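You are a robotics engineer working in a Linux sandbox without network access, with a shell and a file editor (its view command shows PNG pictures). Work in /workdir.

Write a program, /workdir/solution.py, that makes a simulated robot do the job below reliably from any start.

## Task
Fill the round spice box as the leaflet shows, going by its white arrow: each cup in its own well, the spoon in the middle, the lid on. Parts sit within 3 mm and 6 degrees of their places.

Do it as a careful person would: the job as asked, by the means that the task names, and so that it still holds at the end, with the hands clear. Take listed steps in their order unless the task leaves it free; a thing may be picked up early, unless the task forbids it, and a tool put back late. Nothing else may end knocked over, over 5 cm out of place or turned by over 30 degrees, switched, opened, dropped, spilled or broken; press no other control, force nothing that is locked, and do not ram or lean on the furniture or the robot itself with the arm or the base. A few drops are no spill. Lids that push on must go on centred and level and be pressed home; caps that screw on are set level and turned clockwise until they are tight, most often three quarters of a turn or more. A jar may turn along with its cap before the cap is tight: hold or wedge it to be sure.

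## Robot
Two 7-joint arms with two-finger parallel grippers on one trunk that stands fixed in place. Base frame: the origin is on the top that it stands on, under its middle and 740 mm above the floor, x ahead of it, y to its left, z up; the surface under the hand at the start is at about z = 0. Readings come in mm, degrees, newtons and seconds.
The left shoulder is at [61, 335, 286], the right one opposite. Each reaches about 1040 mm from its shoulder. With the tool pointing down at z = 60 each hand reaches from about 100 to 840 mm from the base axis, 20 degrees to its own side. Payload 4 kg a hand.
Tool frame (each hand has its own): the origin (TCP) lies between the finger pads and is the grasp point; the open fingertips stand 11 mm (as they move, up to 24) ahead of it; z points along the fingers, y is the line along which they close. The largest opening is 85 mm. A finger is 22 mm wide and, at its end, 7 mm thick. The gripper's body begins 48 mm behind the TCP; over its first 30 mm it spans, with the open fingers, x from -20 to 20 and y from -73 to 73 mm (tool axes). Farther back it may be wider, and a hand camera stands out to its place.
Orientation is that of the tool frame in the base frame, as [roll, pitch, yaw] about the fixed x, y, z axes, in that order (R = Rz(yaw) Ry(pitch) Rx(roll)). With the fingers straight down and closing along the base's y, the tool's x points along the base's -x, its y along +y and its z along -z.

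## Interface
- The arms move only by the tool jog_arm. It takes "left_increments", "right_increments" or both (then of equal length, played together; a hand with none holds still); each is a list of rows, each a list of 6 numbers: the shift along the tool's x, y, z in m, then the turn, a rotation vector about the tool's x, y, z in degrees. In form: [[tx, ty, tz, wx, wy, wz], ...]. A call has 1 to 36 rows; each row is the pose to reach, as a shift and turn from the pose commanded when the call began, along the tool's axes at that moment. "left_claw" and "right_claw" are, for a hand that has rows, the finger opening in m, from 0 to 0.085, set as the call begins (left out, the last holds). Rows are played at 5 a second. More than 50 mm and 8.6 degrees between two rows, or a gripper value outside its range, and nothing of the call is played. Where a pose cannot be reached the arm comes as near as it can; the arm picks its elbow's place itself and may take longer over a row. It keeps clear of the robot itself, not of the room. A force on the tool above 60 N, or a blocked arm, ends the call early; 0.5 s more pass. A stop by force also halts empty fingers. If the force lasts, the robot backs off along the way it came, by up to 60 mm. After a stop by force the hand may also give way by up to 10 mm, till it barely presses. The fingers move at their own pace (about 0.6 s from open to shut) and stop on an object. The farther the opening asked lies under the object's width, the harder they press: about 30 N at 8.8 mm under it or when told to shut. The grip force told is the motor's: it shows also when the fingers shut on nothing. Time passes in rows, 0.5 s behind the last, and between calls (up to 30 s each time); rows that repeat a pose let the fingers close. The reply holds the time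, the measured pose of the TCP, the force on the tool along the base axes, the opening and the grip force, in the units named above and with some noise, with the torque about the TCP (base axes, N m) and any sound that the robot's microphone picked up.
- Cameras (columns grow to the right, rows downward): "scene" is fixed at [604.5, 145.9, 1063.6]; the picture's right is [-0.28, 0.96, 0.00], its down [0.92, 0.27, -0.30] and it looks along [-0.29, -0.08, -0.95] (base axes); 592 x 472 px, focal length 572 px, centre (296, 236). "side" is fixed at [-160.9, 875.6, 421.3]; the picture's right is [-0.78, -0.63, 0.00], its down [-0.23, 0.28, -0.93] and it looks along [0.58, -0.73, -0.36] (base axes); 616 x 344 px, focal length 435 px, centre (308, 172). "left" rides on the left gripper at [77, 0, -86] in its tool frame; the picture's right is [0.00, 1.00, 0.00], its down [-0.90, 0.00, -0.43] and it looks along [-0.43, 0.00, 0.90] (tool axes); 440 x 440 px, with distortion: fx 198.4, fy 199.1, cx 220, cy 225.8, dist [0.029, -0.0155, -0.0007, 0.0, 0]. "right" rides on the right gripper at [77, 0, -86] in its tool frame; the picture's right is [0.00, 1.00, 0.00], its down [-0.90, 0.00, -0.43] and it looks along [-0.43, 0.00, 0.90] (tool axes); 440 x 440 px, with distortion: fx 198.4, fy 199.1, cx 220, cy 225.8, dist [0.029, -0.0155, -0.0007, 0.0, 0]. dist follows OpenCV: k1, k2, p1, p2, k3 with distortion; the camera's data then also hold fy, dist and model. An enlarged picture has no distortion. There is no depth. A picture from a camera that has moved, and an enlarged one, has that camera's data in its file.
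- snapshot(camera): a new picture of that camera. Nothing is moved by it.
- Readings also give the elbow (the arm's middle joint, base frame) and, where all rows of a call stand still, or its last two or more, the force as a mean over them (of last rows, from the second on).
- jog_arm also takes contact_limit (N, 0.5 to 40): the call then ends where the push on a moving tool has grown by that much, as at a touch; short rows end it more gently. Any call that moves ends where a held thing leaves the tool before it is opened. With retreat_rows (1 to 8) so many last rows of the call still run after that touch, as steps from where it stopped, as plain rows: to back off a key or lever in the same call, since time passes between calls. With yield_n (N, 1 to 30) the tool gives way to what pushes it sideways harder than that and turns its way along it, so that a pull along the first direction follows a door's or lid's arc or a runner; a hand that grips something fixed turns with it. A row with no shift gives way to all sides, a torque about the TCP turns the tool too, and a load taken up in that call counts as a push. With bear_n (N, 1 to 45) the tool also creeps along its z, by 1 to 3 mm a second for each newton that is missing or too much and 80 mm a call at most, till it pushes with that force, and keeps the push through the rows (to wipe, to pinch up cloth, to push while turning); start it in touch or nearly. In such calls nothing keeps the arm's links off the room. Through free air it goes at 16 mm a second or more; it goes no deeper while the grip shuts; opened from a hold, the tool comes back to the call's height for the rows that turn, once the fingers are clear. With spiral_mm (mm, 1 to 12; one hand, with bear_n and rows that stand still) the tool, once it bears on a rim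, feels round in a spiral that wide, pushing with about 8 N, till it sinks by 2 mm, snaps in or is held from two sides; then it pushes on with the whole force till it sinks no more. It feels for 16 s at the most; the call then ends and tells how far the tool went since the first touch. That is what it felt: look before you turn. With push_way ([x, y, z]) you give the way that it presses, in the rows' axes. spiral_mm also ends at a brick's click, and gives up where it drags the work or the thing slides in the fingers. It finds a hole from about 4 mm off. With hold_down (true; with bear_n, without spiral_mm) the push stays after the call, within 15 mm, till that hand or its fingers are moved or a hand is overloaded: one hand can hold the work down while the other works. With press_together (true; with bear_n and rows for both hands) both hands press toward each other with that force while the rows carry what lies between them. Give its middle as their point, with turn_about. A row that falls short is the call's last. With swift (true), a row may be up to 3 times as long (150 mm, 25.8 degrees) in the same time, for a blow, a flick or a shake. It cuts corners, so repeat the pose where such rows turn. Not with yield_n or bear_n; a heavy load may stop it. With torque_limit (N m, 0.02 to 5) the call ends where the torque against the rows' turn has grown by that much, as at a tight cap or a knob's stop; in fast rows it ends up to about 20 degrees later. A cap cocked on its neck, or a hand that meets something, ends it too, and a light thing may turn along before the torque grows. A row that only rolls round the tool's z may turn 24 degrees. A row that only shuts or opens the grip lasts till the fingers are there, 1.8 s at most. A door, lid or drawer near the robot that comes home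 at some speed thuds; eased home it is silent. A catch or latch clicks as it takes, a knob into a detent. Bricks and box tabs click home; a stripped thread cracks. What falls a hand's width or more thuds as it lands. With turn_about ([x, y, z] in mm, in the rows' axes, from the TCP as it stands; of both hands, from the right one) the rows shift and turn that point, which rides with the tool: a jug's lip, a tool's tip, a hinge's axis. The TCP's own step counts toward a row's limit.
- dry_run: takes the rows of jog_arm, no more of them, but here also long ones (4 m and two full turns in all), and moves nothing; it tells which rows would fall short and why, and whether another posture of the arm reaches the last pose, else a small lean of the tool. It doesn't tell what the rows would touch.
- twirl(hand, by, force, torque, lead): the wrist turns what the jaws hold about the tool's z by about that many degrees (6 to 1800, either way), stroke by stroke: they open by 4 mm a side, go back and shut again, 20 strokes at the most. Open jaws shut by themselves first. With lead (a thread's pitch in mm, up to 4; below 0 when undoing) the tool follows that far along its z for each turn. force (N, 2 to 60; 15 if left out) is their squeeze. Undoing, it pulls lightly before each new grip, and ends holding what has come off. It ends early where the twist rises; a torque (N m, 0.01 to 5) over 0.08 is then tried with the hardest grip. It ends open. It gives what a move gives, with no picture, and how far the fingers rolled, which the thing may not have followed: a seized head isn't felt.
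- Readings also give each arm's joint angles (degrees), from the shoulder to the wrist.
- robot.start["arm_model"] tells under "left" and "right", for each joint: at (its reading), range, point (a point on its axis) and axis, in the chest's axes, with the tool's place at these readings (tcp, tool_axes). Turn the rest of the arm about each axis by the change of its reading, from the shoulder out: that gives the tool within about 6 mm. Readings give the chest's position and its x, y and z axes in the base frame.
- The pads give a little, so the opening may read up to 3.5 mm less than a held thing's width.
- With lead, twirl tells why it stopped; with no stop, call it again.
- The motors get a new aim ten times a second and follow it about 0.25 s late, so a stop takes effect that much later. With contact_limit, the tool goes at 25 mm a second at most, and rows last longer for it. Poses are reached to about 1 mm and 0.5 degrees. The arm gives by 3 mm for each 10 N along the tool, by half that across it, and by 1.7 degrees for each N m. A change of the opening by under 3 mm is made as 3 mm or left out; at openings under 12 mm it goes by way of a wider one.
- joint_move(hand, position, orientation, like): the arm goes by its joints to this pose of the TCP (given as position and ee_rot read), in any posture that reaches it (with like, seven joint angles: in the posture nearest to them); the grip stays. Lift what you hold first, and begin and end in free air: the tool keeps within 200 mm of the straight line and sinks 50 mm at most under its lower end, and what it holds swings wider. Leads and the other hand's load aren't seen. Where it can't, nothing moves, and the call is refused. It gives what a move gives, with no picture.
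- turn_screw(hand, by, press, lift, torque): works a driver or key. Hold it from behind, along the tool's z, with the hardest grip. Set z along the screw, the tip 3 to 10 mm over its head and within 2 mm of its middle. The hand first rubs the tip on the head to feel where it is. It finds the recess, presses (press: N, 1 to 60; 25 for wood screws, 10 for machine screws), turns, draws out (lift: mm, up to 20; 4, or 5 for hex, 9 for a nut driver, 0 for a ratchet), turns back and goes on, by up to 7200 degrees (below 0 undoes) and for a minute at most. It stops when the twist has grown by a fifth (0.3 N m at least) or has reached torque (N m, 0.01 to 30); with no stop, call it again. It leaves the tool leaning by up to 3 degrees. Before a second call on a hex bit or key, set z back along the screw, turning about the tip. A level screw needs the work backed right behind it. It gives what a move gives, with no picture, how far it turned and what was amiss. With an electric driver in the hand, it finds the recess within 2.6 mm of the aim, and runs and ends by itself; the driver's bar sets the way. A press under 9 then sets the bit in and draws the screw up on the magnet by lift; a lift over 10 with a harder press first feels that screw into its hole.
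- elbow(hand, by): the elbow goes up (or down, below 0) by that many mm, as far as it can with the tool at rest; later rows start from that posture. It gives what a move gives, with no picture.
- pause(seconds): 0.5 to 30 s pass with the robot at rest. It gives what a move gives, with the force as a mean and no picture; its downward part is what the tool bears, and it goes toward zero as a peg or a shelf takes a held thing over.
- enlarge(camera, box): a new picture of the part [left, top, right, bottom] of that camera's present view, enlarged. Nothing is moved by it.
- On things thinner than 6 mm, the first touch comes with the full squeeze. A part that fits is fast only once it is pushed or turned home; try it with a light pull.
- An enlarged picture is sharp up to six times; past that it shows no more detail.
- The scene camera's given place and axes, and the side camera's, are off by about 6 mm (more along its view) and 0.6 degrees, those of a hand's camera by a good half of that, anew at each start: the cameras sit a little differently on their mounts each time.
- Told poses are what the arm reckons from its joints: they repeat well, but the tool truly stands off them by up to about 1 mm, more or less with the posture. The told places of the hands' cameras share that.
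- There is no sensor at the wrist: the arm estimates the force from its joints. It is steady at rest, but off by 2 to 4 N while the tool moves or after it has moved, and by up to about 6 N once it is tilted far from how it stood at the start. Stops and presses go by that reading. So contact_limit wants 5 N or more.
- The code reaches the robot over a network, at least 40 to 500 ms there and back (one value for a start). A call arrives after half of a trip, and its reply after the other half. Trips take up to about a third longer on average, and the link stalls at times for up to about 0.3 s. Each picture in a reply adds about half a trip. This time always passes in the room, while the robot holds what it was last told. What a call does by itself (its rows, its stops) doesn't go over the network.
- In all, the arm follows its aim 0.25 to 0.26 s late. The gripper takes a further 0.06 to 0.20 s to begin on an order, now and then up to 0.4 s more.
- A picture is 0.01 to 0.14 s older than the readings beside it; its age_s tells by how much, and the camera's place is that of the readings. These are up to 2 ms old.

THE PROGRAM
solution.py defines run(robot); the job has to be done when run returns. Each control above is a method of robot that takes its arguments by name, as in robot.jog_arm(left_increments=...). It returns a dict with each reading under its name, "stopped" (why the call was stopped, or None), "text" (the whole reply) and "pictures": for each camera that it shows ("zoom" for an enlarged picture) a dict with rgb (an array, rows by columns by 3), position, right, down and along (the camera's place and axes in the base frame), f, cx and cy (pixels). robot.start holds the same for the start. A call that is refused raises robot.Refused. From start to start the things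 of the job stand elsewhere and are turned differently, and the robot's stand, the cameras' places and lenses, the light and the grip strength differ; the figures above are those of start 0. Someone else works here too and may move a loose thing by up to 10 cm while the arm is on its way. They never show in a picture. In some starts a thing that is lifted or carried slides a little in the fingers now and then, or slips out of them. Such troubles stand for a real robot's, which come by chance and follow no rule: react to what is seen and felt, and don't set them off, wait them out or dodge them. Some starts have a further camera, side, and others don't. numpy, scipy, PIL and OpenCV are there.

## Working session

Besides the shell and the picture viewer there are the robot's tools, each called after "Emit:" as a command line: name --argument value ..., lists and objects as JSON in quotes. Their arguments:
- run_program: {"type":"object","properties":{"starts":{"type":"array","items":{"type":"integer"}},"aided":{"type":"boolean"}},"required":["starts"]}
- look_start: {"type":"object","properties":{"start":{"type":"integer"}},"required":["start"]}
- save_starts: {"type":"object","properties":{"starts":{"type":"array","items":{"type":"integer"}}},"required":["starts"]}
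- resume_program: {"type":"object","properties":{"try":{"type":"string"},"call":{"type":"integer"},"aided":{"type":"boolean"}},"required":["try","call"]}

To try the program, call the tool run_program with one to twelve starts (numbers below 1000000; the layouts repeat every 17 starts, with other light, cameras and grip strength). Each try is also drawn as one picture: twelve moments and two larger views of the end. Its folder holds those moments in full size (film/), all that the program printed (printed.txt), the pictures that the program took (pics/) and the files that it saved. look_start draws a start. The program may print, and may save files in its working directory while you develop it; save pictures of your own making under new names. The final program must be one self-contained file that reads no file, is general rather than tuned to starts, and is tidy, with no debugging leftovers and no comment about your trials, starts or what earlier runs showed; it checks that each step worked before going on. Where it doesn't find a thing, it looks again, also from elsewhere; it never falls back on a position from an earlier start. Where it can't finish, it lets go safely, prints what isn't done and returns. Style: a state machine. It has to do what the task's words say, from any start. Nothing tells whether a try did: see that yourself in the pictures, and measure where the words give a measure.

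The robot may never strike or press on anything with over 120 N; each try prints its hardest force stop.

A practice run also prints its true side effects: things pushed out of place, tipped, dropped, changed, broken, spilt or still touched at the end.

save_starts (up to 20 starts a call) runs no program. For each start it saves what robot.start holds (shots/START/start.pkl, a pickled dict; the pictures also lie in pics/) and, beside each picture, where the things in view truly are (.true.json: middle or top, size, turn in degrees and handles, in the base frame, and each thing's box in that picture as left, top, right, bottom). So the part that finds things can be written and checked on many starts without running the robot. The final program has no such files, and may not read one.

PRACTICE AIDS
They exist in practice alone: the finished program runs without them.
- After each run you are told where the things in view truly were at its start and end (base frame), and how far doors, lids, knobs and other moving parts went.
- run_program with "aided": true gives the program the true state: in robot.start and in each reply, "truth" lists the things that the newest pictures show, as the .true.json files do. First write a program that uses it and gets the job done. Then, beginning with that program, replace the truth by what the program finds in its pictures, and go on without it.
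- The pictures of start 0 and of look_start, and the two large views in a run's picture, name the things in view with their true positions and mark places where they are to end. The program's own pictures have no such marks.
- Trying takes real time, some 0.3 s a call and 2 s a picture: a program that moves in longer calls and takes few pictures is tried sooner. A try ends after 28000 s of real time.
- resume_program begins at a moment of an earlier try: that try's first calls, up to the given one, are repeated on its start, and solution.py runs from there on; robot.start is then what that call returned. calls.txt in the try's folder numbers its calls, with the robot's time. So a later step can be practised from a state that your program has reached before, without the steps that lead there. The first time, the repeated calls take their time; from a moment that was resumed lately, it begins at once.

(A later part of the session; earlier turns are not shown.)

```bash
cd /workdir; cat src/24_find.py
```

```text
# ---------------------------------------------------------------- finding things by colour

CELL, LIKELY = 2.5, 0.4
WORK_AREA = np.array([(-300.0, -800.0), (850.0, 800.0)])


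def tones_of(colours):
    red, green, blue = np.moveaxis(np.log(colours + 6), -1, 0)
    return np.stack([(red + green + blue) / 3, red - green, (red + green) / 2 - blue], -1)


def likeness(tones, tone, spread=(0.35, 0.15, 0.2)):
    return np.exp(-0.5 * (((tones - np.float32(tone)) / np.float32(spread)) ** 2).sum(-1))


def table_like(tones):
    return (tones[..., 1] < 0.05) & (np.abs(tones[..., 2] - 0.05) < 0.2) & (tones[..., 0] > -0.8)


class Survey(View):
    """A wide view, with its tones taken against the table and with what stands in front of the table blanked out."""

    def __init__(self, picture, mount, blocking, bodies):
        super().__init__(picture, mount, blocking)
        self.open = np.ones(self.image.shape[:2], np.float32)
        for balls in bodies:
            self.blank(balls)
        self.tones = tones_of(self.image)
        spots = self.grid(0.0, 12.0)[0].reshape(-1, 3)
        tones = self.colours(spots[self.sees(spots)], self.tones)
        tones = tones[(tones[:, 0] > 4.1) & (np.abs(tones[:, 2]) < 0.3)]
        self.useful = len(tones) > 50
        if self.useful:
            self.table_tone = np.median(tones[tones[:, 1] < np.quantile(tones[:, 1], 0.08) + 0.05], 0)
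            self.tones -= self.table_tone

    def blank(self, balls):
        """Blanks out the convex hull of some balls."""
        depth = (balls[:, :3] - self.position) @ self.axes[:, 2]
        balls = balls[depth > balls[:, 3] + 4]
        if len(balls):
            rims = balls[:, None, :3] + balls[:, None, 3:] * circle(1, 12)[0] @ self.axes.T
            pixels = np.clip(self.project(rims.reshape(-1, 3)), -9000, 9000).astype(np.int32)
            cv2.fillConvexPoly(self.open, cv2.convexHull(pixels), 0.0)

    def clear(self, points):
        return self.shows(points) & (self.colours(points, self.open) > 0.5)

    def sees(self, points):
        """Which points are seen from far enough above."""
        toward = self.position - points
        return self.clear(points) & (toward[..., 2] > 0.38 * length(toward))

    def covers(self, feet):
        """Which of these places are seen well enough for a cup to be found there."""
        tops = at_height(feet, CUP_HEIGHT)
        return self.sees(tops[..., None, :] + circle(CUP_RADIUS, 4)[0]).all(-1) & (self.grain(tops) < 2.4)

    def grid(self, z, cell=CELL):
        """Points over the part of the work area in view, at one height."""
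        border = self.on_level(self.size * np.array([(u, v) for u in (0, 0.5, 1) for v in (0, 0.5, 1)]), z)[:, :2]
        near = np.clip(border, self.position[:2] - 2.4 * self.position[2], self.position[:2] + 2.4 * self.position[2])
        low, high = np.clip([near.min(0), near.max(0)], *WORK_AREA)
        x, y = np.meshgrid(np.arange(low[0], high[0] + 2 * cell, cell), np.arange(low[1], high[1] + 2 * cell, cell), indexing="ij")
        points = np.stack([x, y, np.full_like(x, z)], -1)
        return points, self.sees(points)

    def from_above(self, z):
        """Points of a level grid, the tones that are seen there, and which of them are in view."""
        points, seen = self.grid(z)
        return points, self.colours(points, self.tones), seen


def disc_mean(values, radius, inner=0.0):
    steps = np.arange(-int(radius / CELL), int(radius / CELL) + 1) * CELL
    distance = np.hypot(*np.meshgrid(steps, steps))
    kernel = np.float32((distance <= radius) & (distance >= inner))
    return cv2.filter2D(np.float32(values), -1, kernel / kernel.sum(), borderType=cv2.BORDER_CONSTANT)


def all_round(values, radius, count=12):
    """The values found at this distance from each cell, for each of several directions."""
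    shifts = circle(radius / CELL, count)[0]
    return np.array([cv2.warpAffine(values, np.float32([[1, 0, y], [0, 1, x]]), values.shape[1::-1]) for x, y, _ in shifts])


def peaks(score, points, count, least):
    """The highest local maxima as (score, point)."""
    score = np.float32(score)
    found = np.argwhere((score == cv2.dilate(score, np.ones((13, 13), np.uint8))) & (score > least))
    return sorted(((float(score[i, j]), points[i, j]) for i, j in found), key=lambda peak: -peak[0])[:count]


def table_points(view):
    """Points of the table top, well inside its edges, as far as this view shows it."""
    points, tones, seen = view.from_above(0.0)
    solid = disc_mean(table_like(cv2.blur(tones, (3, 3))) & seen, 25) > 0.98
    labels = ndimage.label(solid)[0]
    large = np.flatnonzero(np.bincount(labels.ravel())[1:] * CELL ** 2 > 80 ** 2) + 1
    return points[np.isin(labels, large)][:, :2]


def fit_box(view, filled, origin, axes, sigmas, reaches, obstacles, least):
    """The pose of the box near a guess, turned by some wells if that fits clearly better, and the share of its outline found."""
    shape = box_shape(filled)
    origin, axes, share = fit_body([view], shape, origin, axes, sigmas, reaches, obstacles, least=least)
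    best = max((fit_body([view], shape, origin, turn_z(yaw) @ axes, sigmas / 6, reaches[-1:], obstacles, least=least)
                for yaw in range(45, 360, 45)), key=lambda fit: fit[2])
    return best if share and best[2] > share + 0.12 else (origin, axes, share)


def find_box(view, filled, obstacles, known):
    """The pose of the box and the share of its outline that was found, or None. A known pose is kept unless another is clearly better."""
    points, tones, seen = view.from_above(BOX_TOP - 4)
    wood = likeness(tones, WOOD, (0.6, 0.2, 0.25)) * seen
    score = (disc_mean(wood, 105) / np.maximum(disc_mean(seen, 105), 0.45)
             - 2 * disc_mean(wood, 132, 120) / np.maximum(disc_mean(seen, 132, 120), 0.3))
    yaws, guesses = np.arange(0.0, 360.0, 4.0), []
    arrow = np.array([(26, -6, 0), (26, 6, 0), (31, 0, 0), (38, 0, 0)]) @ transposed(turn_z(yaws))
    shifts = np.array([(x, y, 0) for x in (-5, 0, 5) for y in (-5, 0, 5)])
    for _, centre in peaks(score, points, 2, 0.2):
        spots = at_height(centre, BOX_TOP) + shifts[:, None, None] + arrow
        white = likeness(view.colours(spots, view.tones), (0.55, 0.17, 0.1), (0.45, 0.12, 0.15)).mean(-1) * view.shows(spots, 15).all(-1)
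        if white.max() > 0.3:
            guesses.append((at_height(centre, 0), turn_z(yaws[ndimage.gaussian_filter1d(white.max(0), 2, mode="wrap").argmax()])))
    fits = [fit_box(view, filled, *guess, np.array([15, 15, 8, 0, 0, 8]), (12, 8, 6, 4, 3), obstacles, 130)
            for guess in guesses + [known] * bool(known and guesses)]
    return max(fits, key=lambda fit: fit[2] + 0.12 * bool(known and fit is fits[-1]), default=None)


def white_discs(tones):
    """How much each cell looks like the middle of an even, pale disc that darkens toward its rim all round."""
    light = np.ascontiguousarray(tones[..., 0])
    smooth = cv2.blur(light, (3, 3))
    inside = disc_mean(smooth, 13)
    rim = np.min([all_round(light, radius, 16) for radius in (20, 21.5, 23, 24.5)], 0)
    drop = np.sort(np.minimum(all_round(smooth, 14, 16), inside) - rim, 0)[:8]
    even = np.exp(-0.5 * (disc_mean(smooth ** 2, 13) - inside ** 2) / 0.06 ** 2)
    return np.clip(drop / 0.1, 0, 1).mean(0) * even * disc_mean(likeness(tones, SPICES[WHITE], (0.5, 0.1, 0.14)), 15)


def find_cups(view, spices, z):
    """Likely cups of these spices, standing at about this height, as (score, part)."""
    points, tones, seen = view.from_above(z + CUP_HEIGHT - 1)
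    inside = disc_mean(tones, 15)
    contrast = np.max([np.abs(all_round(tones, radius) - inside) @ np.float32([1, 2, 2]) for radius in (22, 24.5, 27)], 0)
    bounded = np.clip(np.sort(contrast, 0)[1] / 0.25, 0, 1)
    found = []
    for spice in spices:
        if spice == WHITE:
            score = np.maximum(white_discs(tones), 0) ** 1.5
        else:
            like = likeness(tones, SPICES[spice])
            filled = np.sort(all_round(like, 16.5), 0)[2]
            spilling = np.sort(all_round(like * likeness(tones, inside, (0.12, 0.08, 0.1)), 25.5), 0)[6:].mean(0)
            score = np.sqrt(np.maximum(disc_mean(like, 15) * filled, 0)) * bounded * (1 - spilling)
        score *= disc_mean(seen, 22) > 0.7
        found += [(value, Part(spice, CUP, at_height(point, z))) for value, point in peaks(score, points, 4, LIKELY)]
    return found


def find_spoons(view, z):
    """Likely spoons, lying at about this height, as (score, part)."""
    points, tones, seen = view.from_above(z + BOWL[2])
    gold = likeness(tones, GOLD, (0.6, 0.15, 0.3)) * seen
    yaws = np.arange(0.0, 360.0, 5.0)
    results = []
    for value, bowl in peaks(disc_mean(gold, 10) - 2 * disc_mean(gold, 21, 15), points, 5, 0.15):
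        lanes = np.array([[(-x, y, 3) for x in np.linspace(25, 62, 8)] for y in (0, -12, 12)])
        tan = likeness(view.colours(bowl + lanes @ transposed(turn_z(yaws))[:, None], view.tones), HANDLE, (0.45, 0.12, 0.15)).mean(-1)
        handle = ndimage.gaussian_filter1d(tan[:, 0] - tan[:, 1:].mean(1), 1, mode="wrap")
        yaw = yaws[handle.argmax()]
        results.append((1.2 * np.sqrt(value * max(handle.max(), 0)), Part("spoon", SPOON, bowl - turn_z(yaw) @ BOWL, yaw)))
    return results


def find_lids(view, z):
    """Likely lids, lying at about this height, as (score, part): a wooden knob with nothing like it nearby."""
    points, tones, seen = view.from_above(z + LID_HEIGHT - 6)
    knob = likeness(tones, KNOB, (0.5, 0.18, 0.22)) * seen
    score = disc_mean(knob, 11) - 2 * disc_mean(knob, 34, 22)
    return [(value, Part("lid", LID, at_height(point, z))) for value, point in peaks(score, points, 4, LIKELY)]


def find_parts(view, names, z=None):
    """Likely parts of these names as (score, part), at their usual heights or all at the height z."""
    spices = [name for name in names if name in SPICES]
    found = find_cups(view, spices, TRAY_FLOOR / 2 if z is None else z) if spices else []
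    found += find_spoons(view, SPOON_REST if z is None else z) if "spoon" in names else []
    found += find_lids(view, z or 0.0) if "lid" in names else []
    fitted = []
    for score, part in found:
        if score > LIKELY:
            foot, axes, share = fit_body([view], shape_of(part), part.foot, turn_z(part.yaw), np.array([6, 6, 2, 0, 0, 6]), (6, 4, 3, 2))
            fitted.append((score * min(1.0, share / 0.25), replace(part, foot=foot, yaw=bearing(axes[:, 0]))))
    return fitted


def spice_of(view, part, table_tone):
    """The spice that a close view shows in a cup."""
    tones = tones_of(view.colours(part.top + circle(10, 12, -2.0)[0] @ part.axes.T)) - table_tone
    return max(SPICES, key=lambda spice: likeness(np.median(tones, 0), SPICES[spice], (0.7, 0.15, 0.2)))


def measure(views, part, obstacles, tipped=False):
    """A part as close views show it near where it is thought to be. With `tipped` it is sought at other tilts and heights too."""
    guesses, sigmas = [(part.foot, part.axes)], np.array([5, 5, 6, 2, 2, 5])
    if tipped:
        ray = (views[0].position - part.top) / (views[0].position - part.top)[2]
        tilts = [np.eye(3)] + [turn(heading(yaw), tilt) for tilt in part.kind.tilts for yaw in np.arange(0.0, 360.0, 45.0)]
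        guesses = [(part.top + rise * ray - part.kind.height * (tilt @ part.axes)[:, 2], tilt @ part.axes) for tilt in tilts for rise in (-12, 0, 14)]
        sigmas = np.array([10, 10, 12, 12, 12, 12])
    fits = [fit_body(views, shape_of(part), *guess, sigmas, (9, 6, 4, 3, 2)[not tipped:], obstacles) for guess in guesses]
    foot, axes, share = fit_body(views, shape_of(part), *max(fits, key=lambda fit: fit[2])[:2], sigmas, (4, 3, 2, 1.5, 1), obstacles)
    return replace(part.posed(foot, axes), share=share)


def measure_held(view, part, frame):
    """The foot and axes of a part between the pads, where it can only slide and tip in the x-z plane of this frame."""
    def fit(foot, axes):
        return fit_body([view], shape_of(part), foot, axes, np.array([3, 0.7, 4, 1, 6, 1]), (6, 4, 3, 2, 1.5, 1), frame=frame)

    best = fit(*fit(part.foot, part.axes)[:2])
    for shift, tip in ((5, 0), (-5, 0), (0, 7), (0, -7), (5, 7), (5, -7), (-5, 7), (-5, -7)) if best[2] < 0.88 else ():
        other = fit(*fit(*moved(part.foot, part.axes, frame, np.array([shift, 0, 0, 0, tip, 0.0])))[:2])
        best = other if other[2] > best[2] + 0.05 else best
    return best[:2] if best[2] > part.kind.least_share else (part.foot, part.axes)


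class EdgeMap:
    """How clearly an edge runs within a few millimetres of each pixel of a view, for each of eight directions."""

    def __init__(self, view, point):
        self.view, self.maps = view, []
        blur = max(0.75 / view.grain(point), 0.7)
        slopes = blur * np.stack(np.gradient(cv2.GaussianBlur(np.log(view.image.mean(-1) + 12), (0, 0), blur))[::-1], -1)
        for x, y, _ in heading(np.arange(8) * 22.5):
            clarity = np.float32(np.clip((np.abs(slopes @ (y, -x)) - 1.5 * np.abs(slopes @ (x, y))) / 0.04, 0, 1))
            self.maps.append(cv2.GaussianBlur(cv2.dilate(clarity, np.ones((int(4 * blur) | 1,) * 2, np.uint8)), (0, 0), 1.3 * blur))
        self.maps = np.pad(self.maps, ((0, 0), (1, 1), (1, 1)), constant_values=0.3)

    def at(self, pixels, angles):
        columns, rows = np.moveaxis(np.clip(pixels + 1, 0, self.view.size + 1).astype(int), -1, 0)
        return self.maps[np.round(angles / 22.5).astype(int) % 8, rows, columns]

    def round_blobs(self, middles):
        """How well edges enclose each point, at about the size of a cup."""
        angles = np.arange(16)[:, None] * 22.5
        offsets = (heading(angles) * np.array([17, 21, 25, 29])[:, None])[..., :2] / self.view.grain(middles)[:, None, None, None]
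        return self.at(self.view.project(middles)[:, None, None] + offsets, angles + 90).max(-1).mean(-1)

    def cups(self, middles, axes):
        """How well edges follow the outline of a cup with these axes round each point."""
        feet = middles - CUP_HEIGHT / 2 * axes[:, 2]
        points, tangents, seen = cup_edges((self.view.position - feet) @ axes, 12)
        points = feet[:, None] + points @ axes.T
        pixels = self.view.project(points)
        return (self.at(pixels, bearing(self.view.project(points + tangents @ axes.T) - pixels)) * seen).sum(1) / seen.sum(1)


def find_bare_cup(views, spice, middles, table_tone, obstacles):
    """A cup at any tilt with its middle near one of these points, by its edges in several views."""
    maps, promise = [EdgeMap(view, middles.mean(0)) for view in views], 0
    for view, edges in zip(views, maps):
        tones = tones_of(view.colours(middles[:, None] + circle(11, 8)[0] @ view.axes.T)) - table_tone
        coloured = np.maximum(likeness(tones, STEEL, (9, 0.1, 0.2)), likeness(tones, SPICES[spice], (9, 0.1, 0.2)))
        promise = promise + edges.round_blobs(middles) * (0.4 + 0.6 * coloured.mean(1))
    middles = middles[np.argsort(-promise)[:1200]]
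    tilts = [turn_z(yaw) @ turn_y(pitch) for pitch, step in ((0, 360), (22, 45), (45, 30), (68, 22.5), (90, 15))
             for yaw in np.arange(0.0, 360.0 - 180 * (pitch == 90), step)]
    scores, fits = np.array([sum(edges.cups(middles, axes) for edges in maps) for axes in tilts]), []
    for _ in range(12):
        tilt, index = np.unravel_index(scores.argmax(), scores.shape)
        scores[np.ix_(np.abs(np.array(tilts)[..., 2] @ tilts[tilt][:, 2]) > 0.85, length(middles - middles[index]) < 14)] = 0
        fits.append(fit_body(views, bare_cup_shape, middles[index] - CUP_HEIGHT / 2 * tilts[tilt][:, 2], tilts[tilt],
                             np.array([6, 6, 6, 12, 12, 12]), (6, 5, 4, 3, 2, 1.5), obstacles))
    foot, axes, share = max(fits, key=lambda fit: fit[2])
    return Part(spice, CUP, foot, share=share).posed(foot, axes)


def openness(views, part, table_tone, obstacles):
    """How much the top end of a cup looks like its spice (toward 1) or like bare steel (toward -1); 0 if it is not seen."""
    face = part.top + np.concatenate([circle(radius, 12)[0] for radius in (6, 12, 17)]) @ part.axes.T
    tones = [tones_of(view.colours(face[~hidden(view, face, obstacles)])) for view in views
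             if (view.position - part.top) @ part.axes[:, 2] > 0.2 * length(view.position - part.top) and not hidden(view, face, obstacles).all()]
    if not tones:
        return 0.0
    tones = np.concatenate(tones) - table_tone
    spice, steel = np.array(SPICES[part.name]) - (0.4, 0, 0), np.array(STEEL)
    way = (spice - steel) * (0.15, 1, 1)
    return float(np.clip(np.median(2 * (tones - steel) @ way / ((spice - steel) @ way) - 1), -1, 1))


def find_clutter(view):
    """Places where something stands that is neither table nor bare metal."""
    points, tones, seen = view.from_above(CUP_HEIGHT)
    warm = seen & (tones[..., 1] + tones[..., 2] > 0.3)
    uneven = disc_mean(tones[..., 2] ** 2, 15) - disc_mean(tones[..., 2], 15) ** 2 > 0.04 ** 2
    return points[::12, ::12][disc_mean(warm & uneven, 25)[::12, ::12] > 0.6]


def sheet_axes(yaw):
    """The axes of a leaflet that leans back toward this bearing."""
    return turn_z(yaw - 90) @ turn((1, 0, 0), SHEET_SLOPE)


def find_leaflet(view):
    """The pose of the leaflet and how well its print and edges fit, or None."""
    dark = np.concatenate([circle(radius, 7, centre=np.array(centre))[0] for centre, radius in DARK_DISCS])
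    paper = np.array([(x, y, 0) for x in (-200, -97, 50, 192) for y in (10, 30, 112)] + [(-200, 150, 0), (-105, 235, 0), (0, 235, 0)])
    front = np.array([(x, -25, 0) for x in np.linspace(-100, 190, 6)])
    paper_like = likeness(view.tones, (0.4, 0.16, 0.06), (0.4, 0.08, 0.12))
    dark_like = likeness(view.tones, (-0.45, 0.38, 0.28), (0.45, 0.25, 0.3)) * (1 - paper_like)
    maps = [cv2.GaussianBlur(np.float32(like), (0, 0), 1.5) for like in (dark_like, paper_like, table_like(view.tones))]

    def scores(feet, yaw):
        spots = [dark @ sheet_axes(yaw).T, paper @ sheet_axes(yaw).T, front @ turn_z(yaw - 90).T]
        total = 1.0
        for offsets, like in zip(spots, maps):
            points = feet[:, None] + offsets
            seen = view.clear(points)
            total = total * (view.colours(points, like) * seen).sum(1) / np.maximum(seen.sum(1), 0.55 * len(offsets))
        return total * ((view.position - feet) @ sheet_axes(yaw)[:, 2] > 30)

    points, seen = view.grid(0.0, 16.0)
    feet = points.reshape(-1, 3)
    feet = feet[(length(feet) > 200) & (feet[:, 0] > 0) & view.shows(feet, -60)]
    tries = [(feet[np.abs(wrapped(bearing(feet) - yaw)) < 55], yaw) for yaw in np.arange(-90.0, 91.0, 6.0)]
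    tries = [(scores(feet, yaw), feet, yaw) for feet, yaw in tries if len(feet)]
    if not tries:
        return None
    score, feet, yaw = max(tries, key=lambda attempt: attempt[0].max())
    origin, axes, share = fit_body([view], sheet_shape, feet[score.argmax()], sheet_axes(yaw),
                                   np.array([20, 20, 5, 0, 0, 5]), (20, 14, 10, 6, 4))
    return origin, axes, share * min(1.0, score.max() / 0.2)


def read_panel(view, origin, axes):
    """From the leaflet's last panel: the spice of each well and the spoon's turn from the arrow, or None."""
    origin, axes, share = fit_body([view], panel_shape, origin, axes, np.array([20, 20, 8, 0, 0, 0]), (20, 12, 8, 5, 3, 2), frame=axes)
    if share < 0.6 or not view.clear(origin + circle(PANEL_RADIUS - 5, 12, centre=PANEL)[0] @ axes.T).all():
        return None

    def tones_at(distance, angles, radius):
        patch = np.concatenate([circle(radius, 8)[0], circle(radius / 2, 4)[0]])
        spots = PANEL + distance * PANEL_RADIUS / BOX_RADIUS * heading(angles)[:, None] + patch
        return np.median(view.colours(origin + spots @ axes.T, view.tones), 1)

    yaws, sides = np.arange(0.0, 360.0, 45.0), np.array([-90.0, 90.0])
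    arrow = yaws[(tones_at(31, yaws, 2) @ (1, -1, -1)).argmax()]
    yellows = tones_at(BOWL[0], arrow + sides, 3)[:, 2]
    dots, spices = ((tones - tones.mean(0)) / tones.std(0)
                    for tones in (tones_at(WELL_RING, arrow + WELL_ANGLES, 5), np.array(list(SPICES.values()))))
    unlikeness = length(dots[:, None] - spices)
    wells, matches = linear_sum_assignment(unlikeness)
    misfits = unlikeness[wells, matches]
    swaps = unlikeness[:, matches] + unlikeness[:, matches].T - misfits - misfits[:, None]
    if misfits.max() > 1.4 or swaps[np.triu_indices(8, 1)].min() < 0.3 or np.ptp(yellows) < 0.04:
        return None
    return [list(SPICES)[match] for match in matches], sides[yellows.argmax()]
```

```bash
cd /workdir; cat src/40_hand.py src/50_bench.py
```

```text
# ---------------------------------------------------------------- the robot

class Setback(Exception):
    """A step did not go as planned."""


class Rig:
    """The robot with its latest readings."""

    def __init__(self, robot):
        self.robot, self.readings = robot, robot.start
        self.hands = {name: Hand(self, name) for name in HANDS}

    def call(self, control, **arguments):
        try:
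            reply = getattr(self.robot, control)(**arguments)
        except self.robot.Refused as refusal:
            raise Setback(f"{control} was refused: {refusal}") from refusal
        if "left_position" in reply:
            self.readings = reply
        return reply

    def other(self, hand):
        return next(other for other in self.hands.values() if other is not hand)

    def nearest(self, points):
        return min(self.hands.values(), key=lambda hand: length(np.array(points) - hand.arm.base).sum())

    def survey(self, hand=None, picture=None):
        """A wide view from a hand's camera, or from the scene camera: a new one unless its picture is given."""
        camera = hand.name if hand else "scene"
        picture = picture or self.call("snapshot", camera=camera)["pictures"][camera]
        bodies = [balls for each in self.hands.values() for balls in each.silhouettes(each is hand)]
        return Survey(picture, hand.camera.mount if hand else np.zeros(6), hand.gripper() if hand else (), bodies + MAST_BALLS)


class Hand:
    """One arm with its gripper. It keeps track of the commanded pose, from which the rows of a jog count."""

    def __init__(self, rig, name):
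        self.rig, self.name = rig, name
        self.arm = Arm(rig.readings["arm_model"][name], rig.readings["chest position"], rig.readings["chest axes"])
        self.aim = self.position, self.axes
        self.camera = View(rig.readings["pictures"][name]).carried(-self.position @ self.axes, self.axes.T)
        self.calibrated = self.parked = False
        self.trouble = self.table_tone = None

    def reading(self, key):
        return np.array(self.rig.readings[f"{self.name}_{key}"], float)

    @property
    def position(self):
        return self.reading("position")

    @property
    def axes(self):
        return Rotation.from_euler("xyz", self.reading("ee_rot"), degrees=True).as_matrix()

    @property
    def joints(self):
        return self.reading("joint angles")

    @property
    def width(self):
        return float(np.clip(self.reading("width"), 0, 85))

    @property
    def pose(self):
        """The commanded pose as (x, y, z, yaw, lean)."""
        position, axes = self.aim
        return np.append(position, [bearing(axes[:, 1]) + 90, np.degrees(np.arctan2(axes[2, 0], -axes[2, 2]))])

    def arrive(self, position, axes, reply):
        """Notes where a move has ended; True if that is where it should."""
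        miss, twist = length(self.position - position), length(self.axes - axes).max()
        self.parked, self.trouble = False, reply["stopped"] or f"the {self.name} arm fell short"
        exact = not reply["stopped"] and miss < 1.8 and twist < 0.015
        self.aim = (position, axes) if exact else (self.position, self.axes)
        return not reply["stopped"] and miss < 8 and twist < 0.06

    def rows(self, poses):
        position, axes = self.aim
        turns = Rotation.from_matrix(axes.T @ pose_axes(poses)).as_rotvec(degrees=True)
        return {f"{self.name}_increments": np.column_stack([(poses[:, :3] - position) @ axes / 1000, turns]).tolist()}

    def jog(self, poses, opening=None, **options):
        if opening is not None:
            options[f"{self.name}_claw"] = opening / 1000
        reply = self.rig.call("jog_arm", **self.rows(poses), **options)
        return self.arrive(poses[-1, :3], pose_axes(poses[-1]), reply)

    def steps(self, corners, stride):
        """Rows from the commanded pose through the corners, easing in and out of each piece."""
        start, steps = self.pose, []
        corners = np.array(corners, float)
        corners[:, 3] -= 360 * np.round((corners[0, 3] - start[3]) / 360)
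        for end in corners:
            count = int(np.ceil(max(length(end[:3] - start[:3]) / stride, length(end[3:] - start[3:]) / 6, 1)))
            shares = np.cumsum([0.5] + [1] * (count - 1) + [0.5]) / count if count > 1 else np.ones(1)
            steps.append(start + shares[:, None] * (end - start))
            start = end
        return np.concatenate(steps + [[start, start]])

    def glide(self, corners, stride=22.0, opening=None):
        """Moves through free air."""
        steps = self.steps(corners, stride)
        for poses in np.array_split(steps, -(-len(steps) // 28)):
            if len(steps) > 14 and "would fall short" in self.rig.call("dry_run", **self.rows(poses))["text"]:
                raise Setback(f"the {self.name} arm cannot follow its path")
            if not self.jog(poses, opening):
                raise Setback(self.trouble)

    def feel(self, pose, stride=4.0, limit=9.0):
        """Moves straight to a pose, or until something is touched; True if nothing was."""
        stride = max(stride, length(pose[:3] - self.pose[:3]) / 30)
        return self.jog(self.steps([pose], stride), contact_limit=limit)

    def shift(self, vector):
        """Moves a short way without turning, however the tool stands."""
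        position, axes = self.aim
        rows = [[*(share * vector @ axes / 1000), 0.0, 0.0, 0.0] for share in (0.1, 0.3, 0.5, 0.7, 0.9, 1, 1, 1)]
        self.arrive(position + vector, axes, self.rig.call("jog_arm", **{f"{self.name}_increments": rows}))

    def spiral(self):
        """Bears down and feels round for the hole."""
        reply = self.rig.call("jog_arm", **self.rows(np.array([self.pose] * 4)), bear_n=9, spiral_mm=4,
                              push_way=(-UP @ self.axes).tolist())
        self.arrive(self.position, self.axes, reply)

    def set_opening(self, opening):
        self.jog(np.array([self.pose] * 4), opening)

    def swing(self, postures):
        """Goes through postures by the joints, in pieces that keep the tool near a straight line."""
        pieces = []
        for start, end in zip([self.joints, *postures], postures):
            for count in range(1, 7):
                stops = spread(start, end, count + 1)
                tcp = self.arm.forward(spread(stops[:-1], stops[1:], 9))[0]
                chords = spread(tcp[:, 0], tcp[:, -1], 9)
                if length(tcp - chords).max() < 90 and (chords[..., 2].min(1) - tcp[..., 2].min(1)).max() < 20:
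                    break
            pieces.extend(stops[1:])
        for joints in pieces:
            position, axes = self.arm.forward(joints)[:2]
            orientation = Rotation.from_matrix(axes).as_euler("xyz", degrees=True)
            reply = self.rig.call("joint_move", hand=self.name, position=position.tolist(),
                                  orientation=orientation.tolist(), like=joints.tolist())
            if not self.arrive(position, axes, reply):
                raise Setback(self.trouble)

    def obstacles(self):
        """This arm, as it stands, as obstacles for the other."""
        tcp, axes, points, _ = self.arm.forward(self.joints)
        shoulder, elbow, wrist = points[[1, 3, 5]]
        return [column(self.arm.base, 75, 360), rod(shoulder, elbow, 75), rod(elbow, wrist, 72),
                rod(wrist, tcp - 110 * axes[:, 2], 100), rod(tcp - 60 * axes[:, 2], tcp - 30 * axes[:, 2], 80)]

    def silhouettes(self, own_camera):
        """This arm as convex sets of balls that may hide the table from a camera."""
        links = link_balls(self.arm.forward(self.joints)[2])
        hand = [placed(balls, self.position, self.axes) for balls in hand_parts(self.width)[:5 if own_camera else None]]
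        return hand + [links[i:i + 2] for i in range(len(links) - 1)] + [np.array([(*self.arm.base[:2], z, 46) for z in (46, 230)])]

    def gripper(self):
        return gripper_blocks(self.position, self.axes, self.width)

    def holds(self, kind):
        return abs(self.width - kind.width) < 4.5 and self.reading("gripper_force") > 4

    def close_up(self, point, radius):
        """An enlarged view of what lies this far round a point."""
        window = self.camera.carried(self.position, self.axes).window(point, radius)
        return View(self.rig.call("enlarge", camera=self.name, box=window)["pictures"]["zoom"], self.camera.mount, self.gripper())


# ---------------------------------------------------------------- what is known of the table

SCAN_RADIUS = 140.0


class Bench:
    """The table and the things on it, as last seen."""

    def __init__(self, rig):
        self.rig = rig
        self.box = self.leaflet = None            # each an origin and axes
        self.leaflet_seen_closely = False
        self.wells = self.spoon_turn = None       # as read from the leaflet
        self.loose, self.seated = {}, []
        self.last_places = {}                     # of the parts that were lost
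        self.scanned = {}                         # the places scanned for each part that fell
        self.mirages, self.clutter = [], np.zeros((0, 3))
        self.table = np.concatenate([circle(210, 12, centre=hand.arm.base)[0][:, :2] for hand in rig.hands.values()])
        x, y = np.meshgrid(*(np.arange(low, high, 30.0) for low, high in WORK_AREA.T))
        self.cells = np.column_stack([x.ravel(), y.ravel(), np.zeros(x.size)])
        self.times_seen, self.bare = np.zeros(len(self.cells)), np.zeros(len(self.cells), bool)

    def left_to_do(self):
        return [name for name in (*(self.wells or SPICES), "spoon", "lid") if name not in self.seated]

    def goal(self, name):
        origin, yaw = self.box[0], bearing(self.box[1][:, 0])
        if name == "lid":
            return Part(name, LID, origin + LEDGE_TOP * UP)
        if name == "spoon":
            return Part(name, SPOON, origin + SLOT_FLOOR * UP, yaw + self.spoon_turn)
        return Part(name, CUP, origin + WELL_RING * heading(yaw + WELL_ANGLES[self.wells.index(name)]) + WELL_FLOOR * UP)

    def filled(self):
        return [self.wells.index(name) for name in self.seated if name in SPICES]

    def contents(self):
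        """The parts in the box, as obstacles."""
        return [obstacle for name in self.seated for obstacle in self.goal(name).obstacles()]

    def edges(self):
        """The table's outline as rows of outward normal and offset. It takes in all that is known to stand on it."""
        feet = [part.foot for part in self.loose.values()] + [pose[0] for pose in (self.box, self.leaflet) if pose]
        points = np.concatenate([self.table] + [circle(150, 8, centre=foot)[0][:, :2] for foot in feet])
        return ConvexHull(points).equations * (1, 1, -1)

    def on_table(self, points, margin=0.0):
        edges = self.edges()
        return (points[..., :2] @ edges[:, :2].T < edges[:, 2] - margin).all(-1)

    def unexplained(self, points):
        """Those of the points that lie on the table and away from the box and the loose parts."""
        keep = self.on_table(points)
        for foot, radius in [(part.foot, 150 if part.kind is LID else 70) for part in self.loose.values()] + ([(self.box[0], 160)] if self.box else []):
            keep &= length((points - foot)[:, :2]) > radius
        return points[keep]

    def obstacles(self, but=None):
        """All that an arm has to keep clear of. Beyond the table's edges, except behind the robot, there may be walls."""
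        found = [TABLE, *MAST, *self.neighbours(but)] + [wall((x, y, 0), offset) for x, y, offset in self.edges() if x > -0.5]
        found += [column(point, 18, 60) for point in self.unexplained(self.clutter)]
        if self.box:
            found.append(column(self.box[0], BOX_RADIUS, BOX_TOP - 1))
        if self.leaflet:
            origin, axes = self.leaflet
            return found + [block(origin + SHEET_HEIGHT / 2 * axes[:, 1], axes, (SHEET_WIDTH / 2 + 8, SHEET_HEIGHT / 2 + 5, 12))]
        return found + [block((850, 0, 0), np.eye(3), (500, 1000, 270))]

    def look(self, hand=None, wanted=None, picture=None):
        """Takes in a wide view and gives the names of the parts that it shows."""
        view = self.rig.survey(hand, picture)
        if not view.useful:
            return []
        if hand:
            hand.table_tone = view.table_tone
        self.note_leaflet(view, hand)
        points = np.concatenate([self.table, table_points(view)])
        self.table = cv2.approxPolyDP(cv2.convexHull(np.float32(points)), 6, True)[:, 0]
        self.note_box(view, hand)
        self.times_seen += view.covers(self.cells)
        around = self.cells[:, None] + np.concatenate([circle(radius, 10)[0] for radius in (20, 45)])
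        self.bare = np.where(view.sees(around).all(1), table_like(view.colours(around, view.tones)).all(1), self.bare)
        shown = self.note_parts(view, hand, wanted)
        if not hand:
            self.clutter = self.unexplained(find_clutter(view))
        return shown

    def note_leaflet(self, view, hand):
        if not self.wells or (hand and not self.leaflet_seen_closely):
            found = find_leaflet(view)
            if found and found[2] > 0.45:
                if hand or not self.leaflet:
                    self.leaflet, self.leaflet_seen_closely = found[:2], hand is not None
                if not self.wells:
                    self.wells, self.spoon_turn = read_panel(view, *found[:2]) or (None, None)
        if self.leaflet:
            corners = np.array([(x * SHEET_WIDTH / 2, y * SHEET_HEIGHT, 0) for x in np.linspace(-1, 1, 5) for y in (0, 0.5, 1)])
            view.blank(np.column_stack([self.leaflet[0] + corners @ self.leaflet[1].T, np.full(len(corners), 4.0)]))

    def note_box(self, view, hand):
        found = find_box(view, self.filled(), self.contents(), self.box)
        if found and found[2] > 0.5:
            if not self.box or length((found[0] - self.box[0])[:2]) > (7 if hand else 45) or length(found[1] - self.box[1]).max() > 0.1:
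                self.box = at_height(found[0], 0), found[1]

    def track_box(self, view, obstacles):
        """Measures the box near where it is thought to be; True if it is there."""
        origin, axes, share = fit_box(view, self.filled(), *self.box, np.array([6, 6, 0.5, 0, 0, 3]), (8, 6, 4, 3, 2, 1.5),
                                      obstacles + self.contents(), 40)
        if share > 0.45:
            self.box = at_height(origin, 0), axes
        return share > 0.45

    def credit(self, part):
        """How far a sighting is to be believed at this place."""
        others = [other.foot for other in self.loose.values() if other.name != part.name and other.kind is CUP]
        if not self.on_table(part.foot) or (part.name == WHITE and any(length(part.foot - foot) < 44 for foot in others)):
            return 0.0
        in_box = self.box and length((part.foot - self.box[0])[:2]) < BOX_RADIUS
        return 0.65 ** (bool(in_box) + sum(name == part.name and length(foot - part.foot) < 25 for name, foot in self.mirages))

    def note_parts(self, view, hand, wanted):
        names = sorted(self.left_to_do(), key=lambda name: name == WHITE)
        found, shown = find_parts(view, names), []
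        if wanted in self.last_places:
            found += [option for z in (2.0, 20.0, 38.0) for option in find_parts(view, [wanted], z)]
        for name in names:
            options = sorted(((score * self.credit(part), part) for score, part in found if part.name == name), key=lambda o: -o[0])
            options, known = [part for score, part in options if score > LIKELY], self.loose.get(name)
            near = [part for part in options if known and length((part.foot - known.foot)[:2]) < 45]
            if near or (options and (not known or view.covers(known.foot))):
                shown.append(name)
                stands = near and known.share and (known.pitch or length((near[0].foot - known.foot)[:2]) < 20)
                if not near or (hand and not stands):
                    self.loose[name] = (near or options)[0]
        return shown

    def neighbours(self, name):
        """All other parts, as obstacles."""
        return self.contents() + [obstacle for other, part in self.loose.items() if other != name for obstacle in part.obstacles()]

    def note_bare_cup(self, name, place, views, table_tone):
        """Seeks a cup that does not show its spice, wherever there is room and support for it near this place."""
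        steps, others = np.arange(-SCAN_RADIUS, SCAN_RADIUS, 4.0), self.neighbours(name)
        middles = place + [(x, y, z) for x in steps for y in steps for z in range(19, 62, 8) if np.hypot(x, y) < SCAN_RADIUS]
        room = np.min([distance_to(obstacle, middles) for obstacle in (TABLE, column(self.box[0], BOX_RADIUS, WELL_FLOOR + 4), *others)], 0)
        part = find_bare_cup(views, name, middles[(room > 13) & (room < 33)], table_tone, others)
        if part.share > 0.5:
            self.loose[name] = max(part, part.reversed(), key=lambda part: openness(views, part, table_tone, others))

    def hazard(self, points):
        """How bad it is to carry a cup over these points: if it slips there, it may topple off what lies below."""
        def room(obstacles, z):
            return np.min([distance_to(obstacle, at_height(points, z)) for obstacle in obstacles], 0)

        over_part = np.exp(-np.maximum(room([*self.neighbours(None), *MAST], 12) - CUP_RADIUS, 0) / 4)
        over_box = length(points - self.box[0]) < BOX_RADIUS + CUP_RADIUS
        hemmed = (room(self.obstacles()[1:], 70) < 28) | (room(self.obstacles()[1:], 170) < 75) | ~self.on_table(points, 60)
        for hand in self.rig.hands.values():
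            hemmed |= length(points - hand.arm.base) < 170
        return over_part + 0.25 * over_box + 3 * hemmed

    def resting_places(self, part):
        """Free places on the bare table, near a part, where it could be set down."""
        cells = self.cells[self.bare]
        room = np.min([distance_to(obstacle, cells + 10 * UP) for obstacle in self.obstacles(part.name)[1:]], 0)
        for hand in self.rig.hands.values():
            room = np.minimum(room, length(cells - hand.arm.base) - 130)
        room -= length(part.kind.balls[:, :2]).max()
        costs = (length(cells - part.foot) - 4 * np.minimum(room, 110))[room > 55]
        return [Part(part.name, part.kind, cell, part.yaw) for cell in cells[room > 55][np.argsort(costs)[:25:8]]]

    def lose(self, name, place):
        """Forgets where a part is; it was last near this place."""
        self.loose.pop(name, None)
        self.last_places[name] = at_height(place, 0)
        self.times_seen[:] = 0

    def note_fall(self, name, place):
        self.lose(name, place)
        self.scanned[name] = []

    def doubt(self, name):
        """Forgets a sighting that a close look did not bear out."""
        part = self.loose.pop(name)
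        self.mirages.append((name, part.foot))
        if part.toppled:
            self.note_fall(name, part.middle)
        elif name not in self.last_places:
            self.lose(name, part.foot)

    def open_cells(self):
        """Which cells of the table a part can get to."""
        solid = MAST + [column(hand.arm.base, 60, 230) for hand in self.rig.hands.values()]
        if self.leaflet:
            yaw = bearing(self.leaflet[1][:, 1])
            solid.append(block(self.leaflet[0] + 280 * heading(yaw), turn_z(yaw), (300, SHEET_WIDTH / 2 + 60, 300)))
        return self.on_table(self.cells, 30) & np.all([distance_to(obstacle, self.cells + 40 * UP) > 15 for obstacle in solid], 0)

    def next_scan(self, name):
        """Where to scan for a fallen part: first where it fell, then the nearest ground that is neither bare nor scanned."""
        place, done = self.last_places[name], self.scanned[name]
        if done:
            cells = self.cells[self.open_cells() & ~self.bare & (length(self.cells[:, None] - done).min(1) > SCAN_RADIUS - 25)]
            weights = np.exp(-length(cells - place) / 100)
            if len(cells):
                place = cells[((length(cells[:, None] - cells) < SCAN_RADIUS - 25) @ weights).argmax()]
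        done.append(place)
        return place

    def likely_places(self, name, random):
        """Points to look at for a thing, drawn by how likely it is to be there and how seldom they were seen."""
        if name == "leaflet" and self.leaflet:
            return self.leaflet[0] + circle(PANEL_RADIUS + 20, 12, 20.0, PANEL)[0] @ self.leaflet[1].T
        tops, usable = at_height(self.cells, CUP_HEIGHT + 8), self.open_cells()
        known = np.array([part.foot for part in self.loose.values()] or [self.cells[usable].mean(0)])
        weights = 0.02 * np.exp(-length(self.cells[:, None] - known).min(1) / 100)
        if name in self.last_places:
            weights += np.exp(-length(self.cells - self.last_places[name]) / 50)
        weights *= usable * 0.05 ** np.minimum(self.times_seen, 4)
        return tops[random.choice(len(tops), 100, p=weights / weights.sum())]
```

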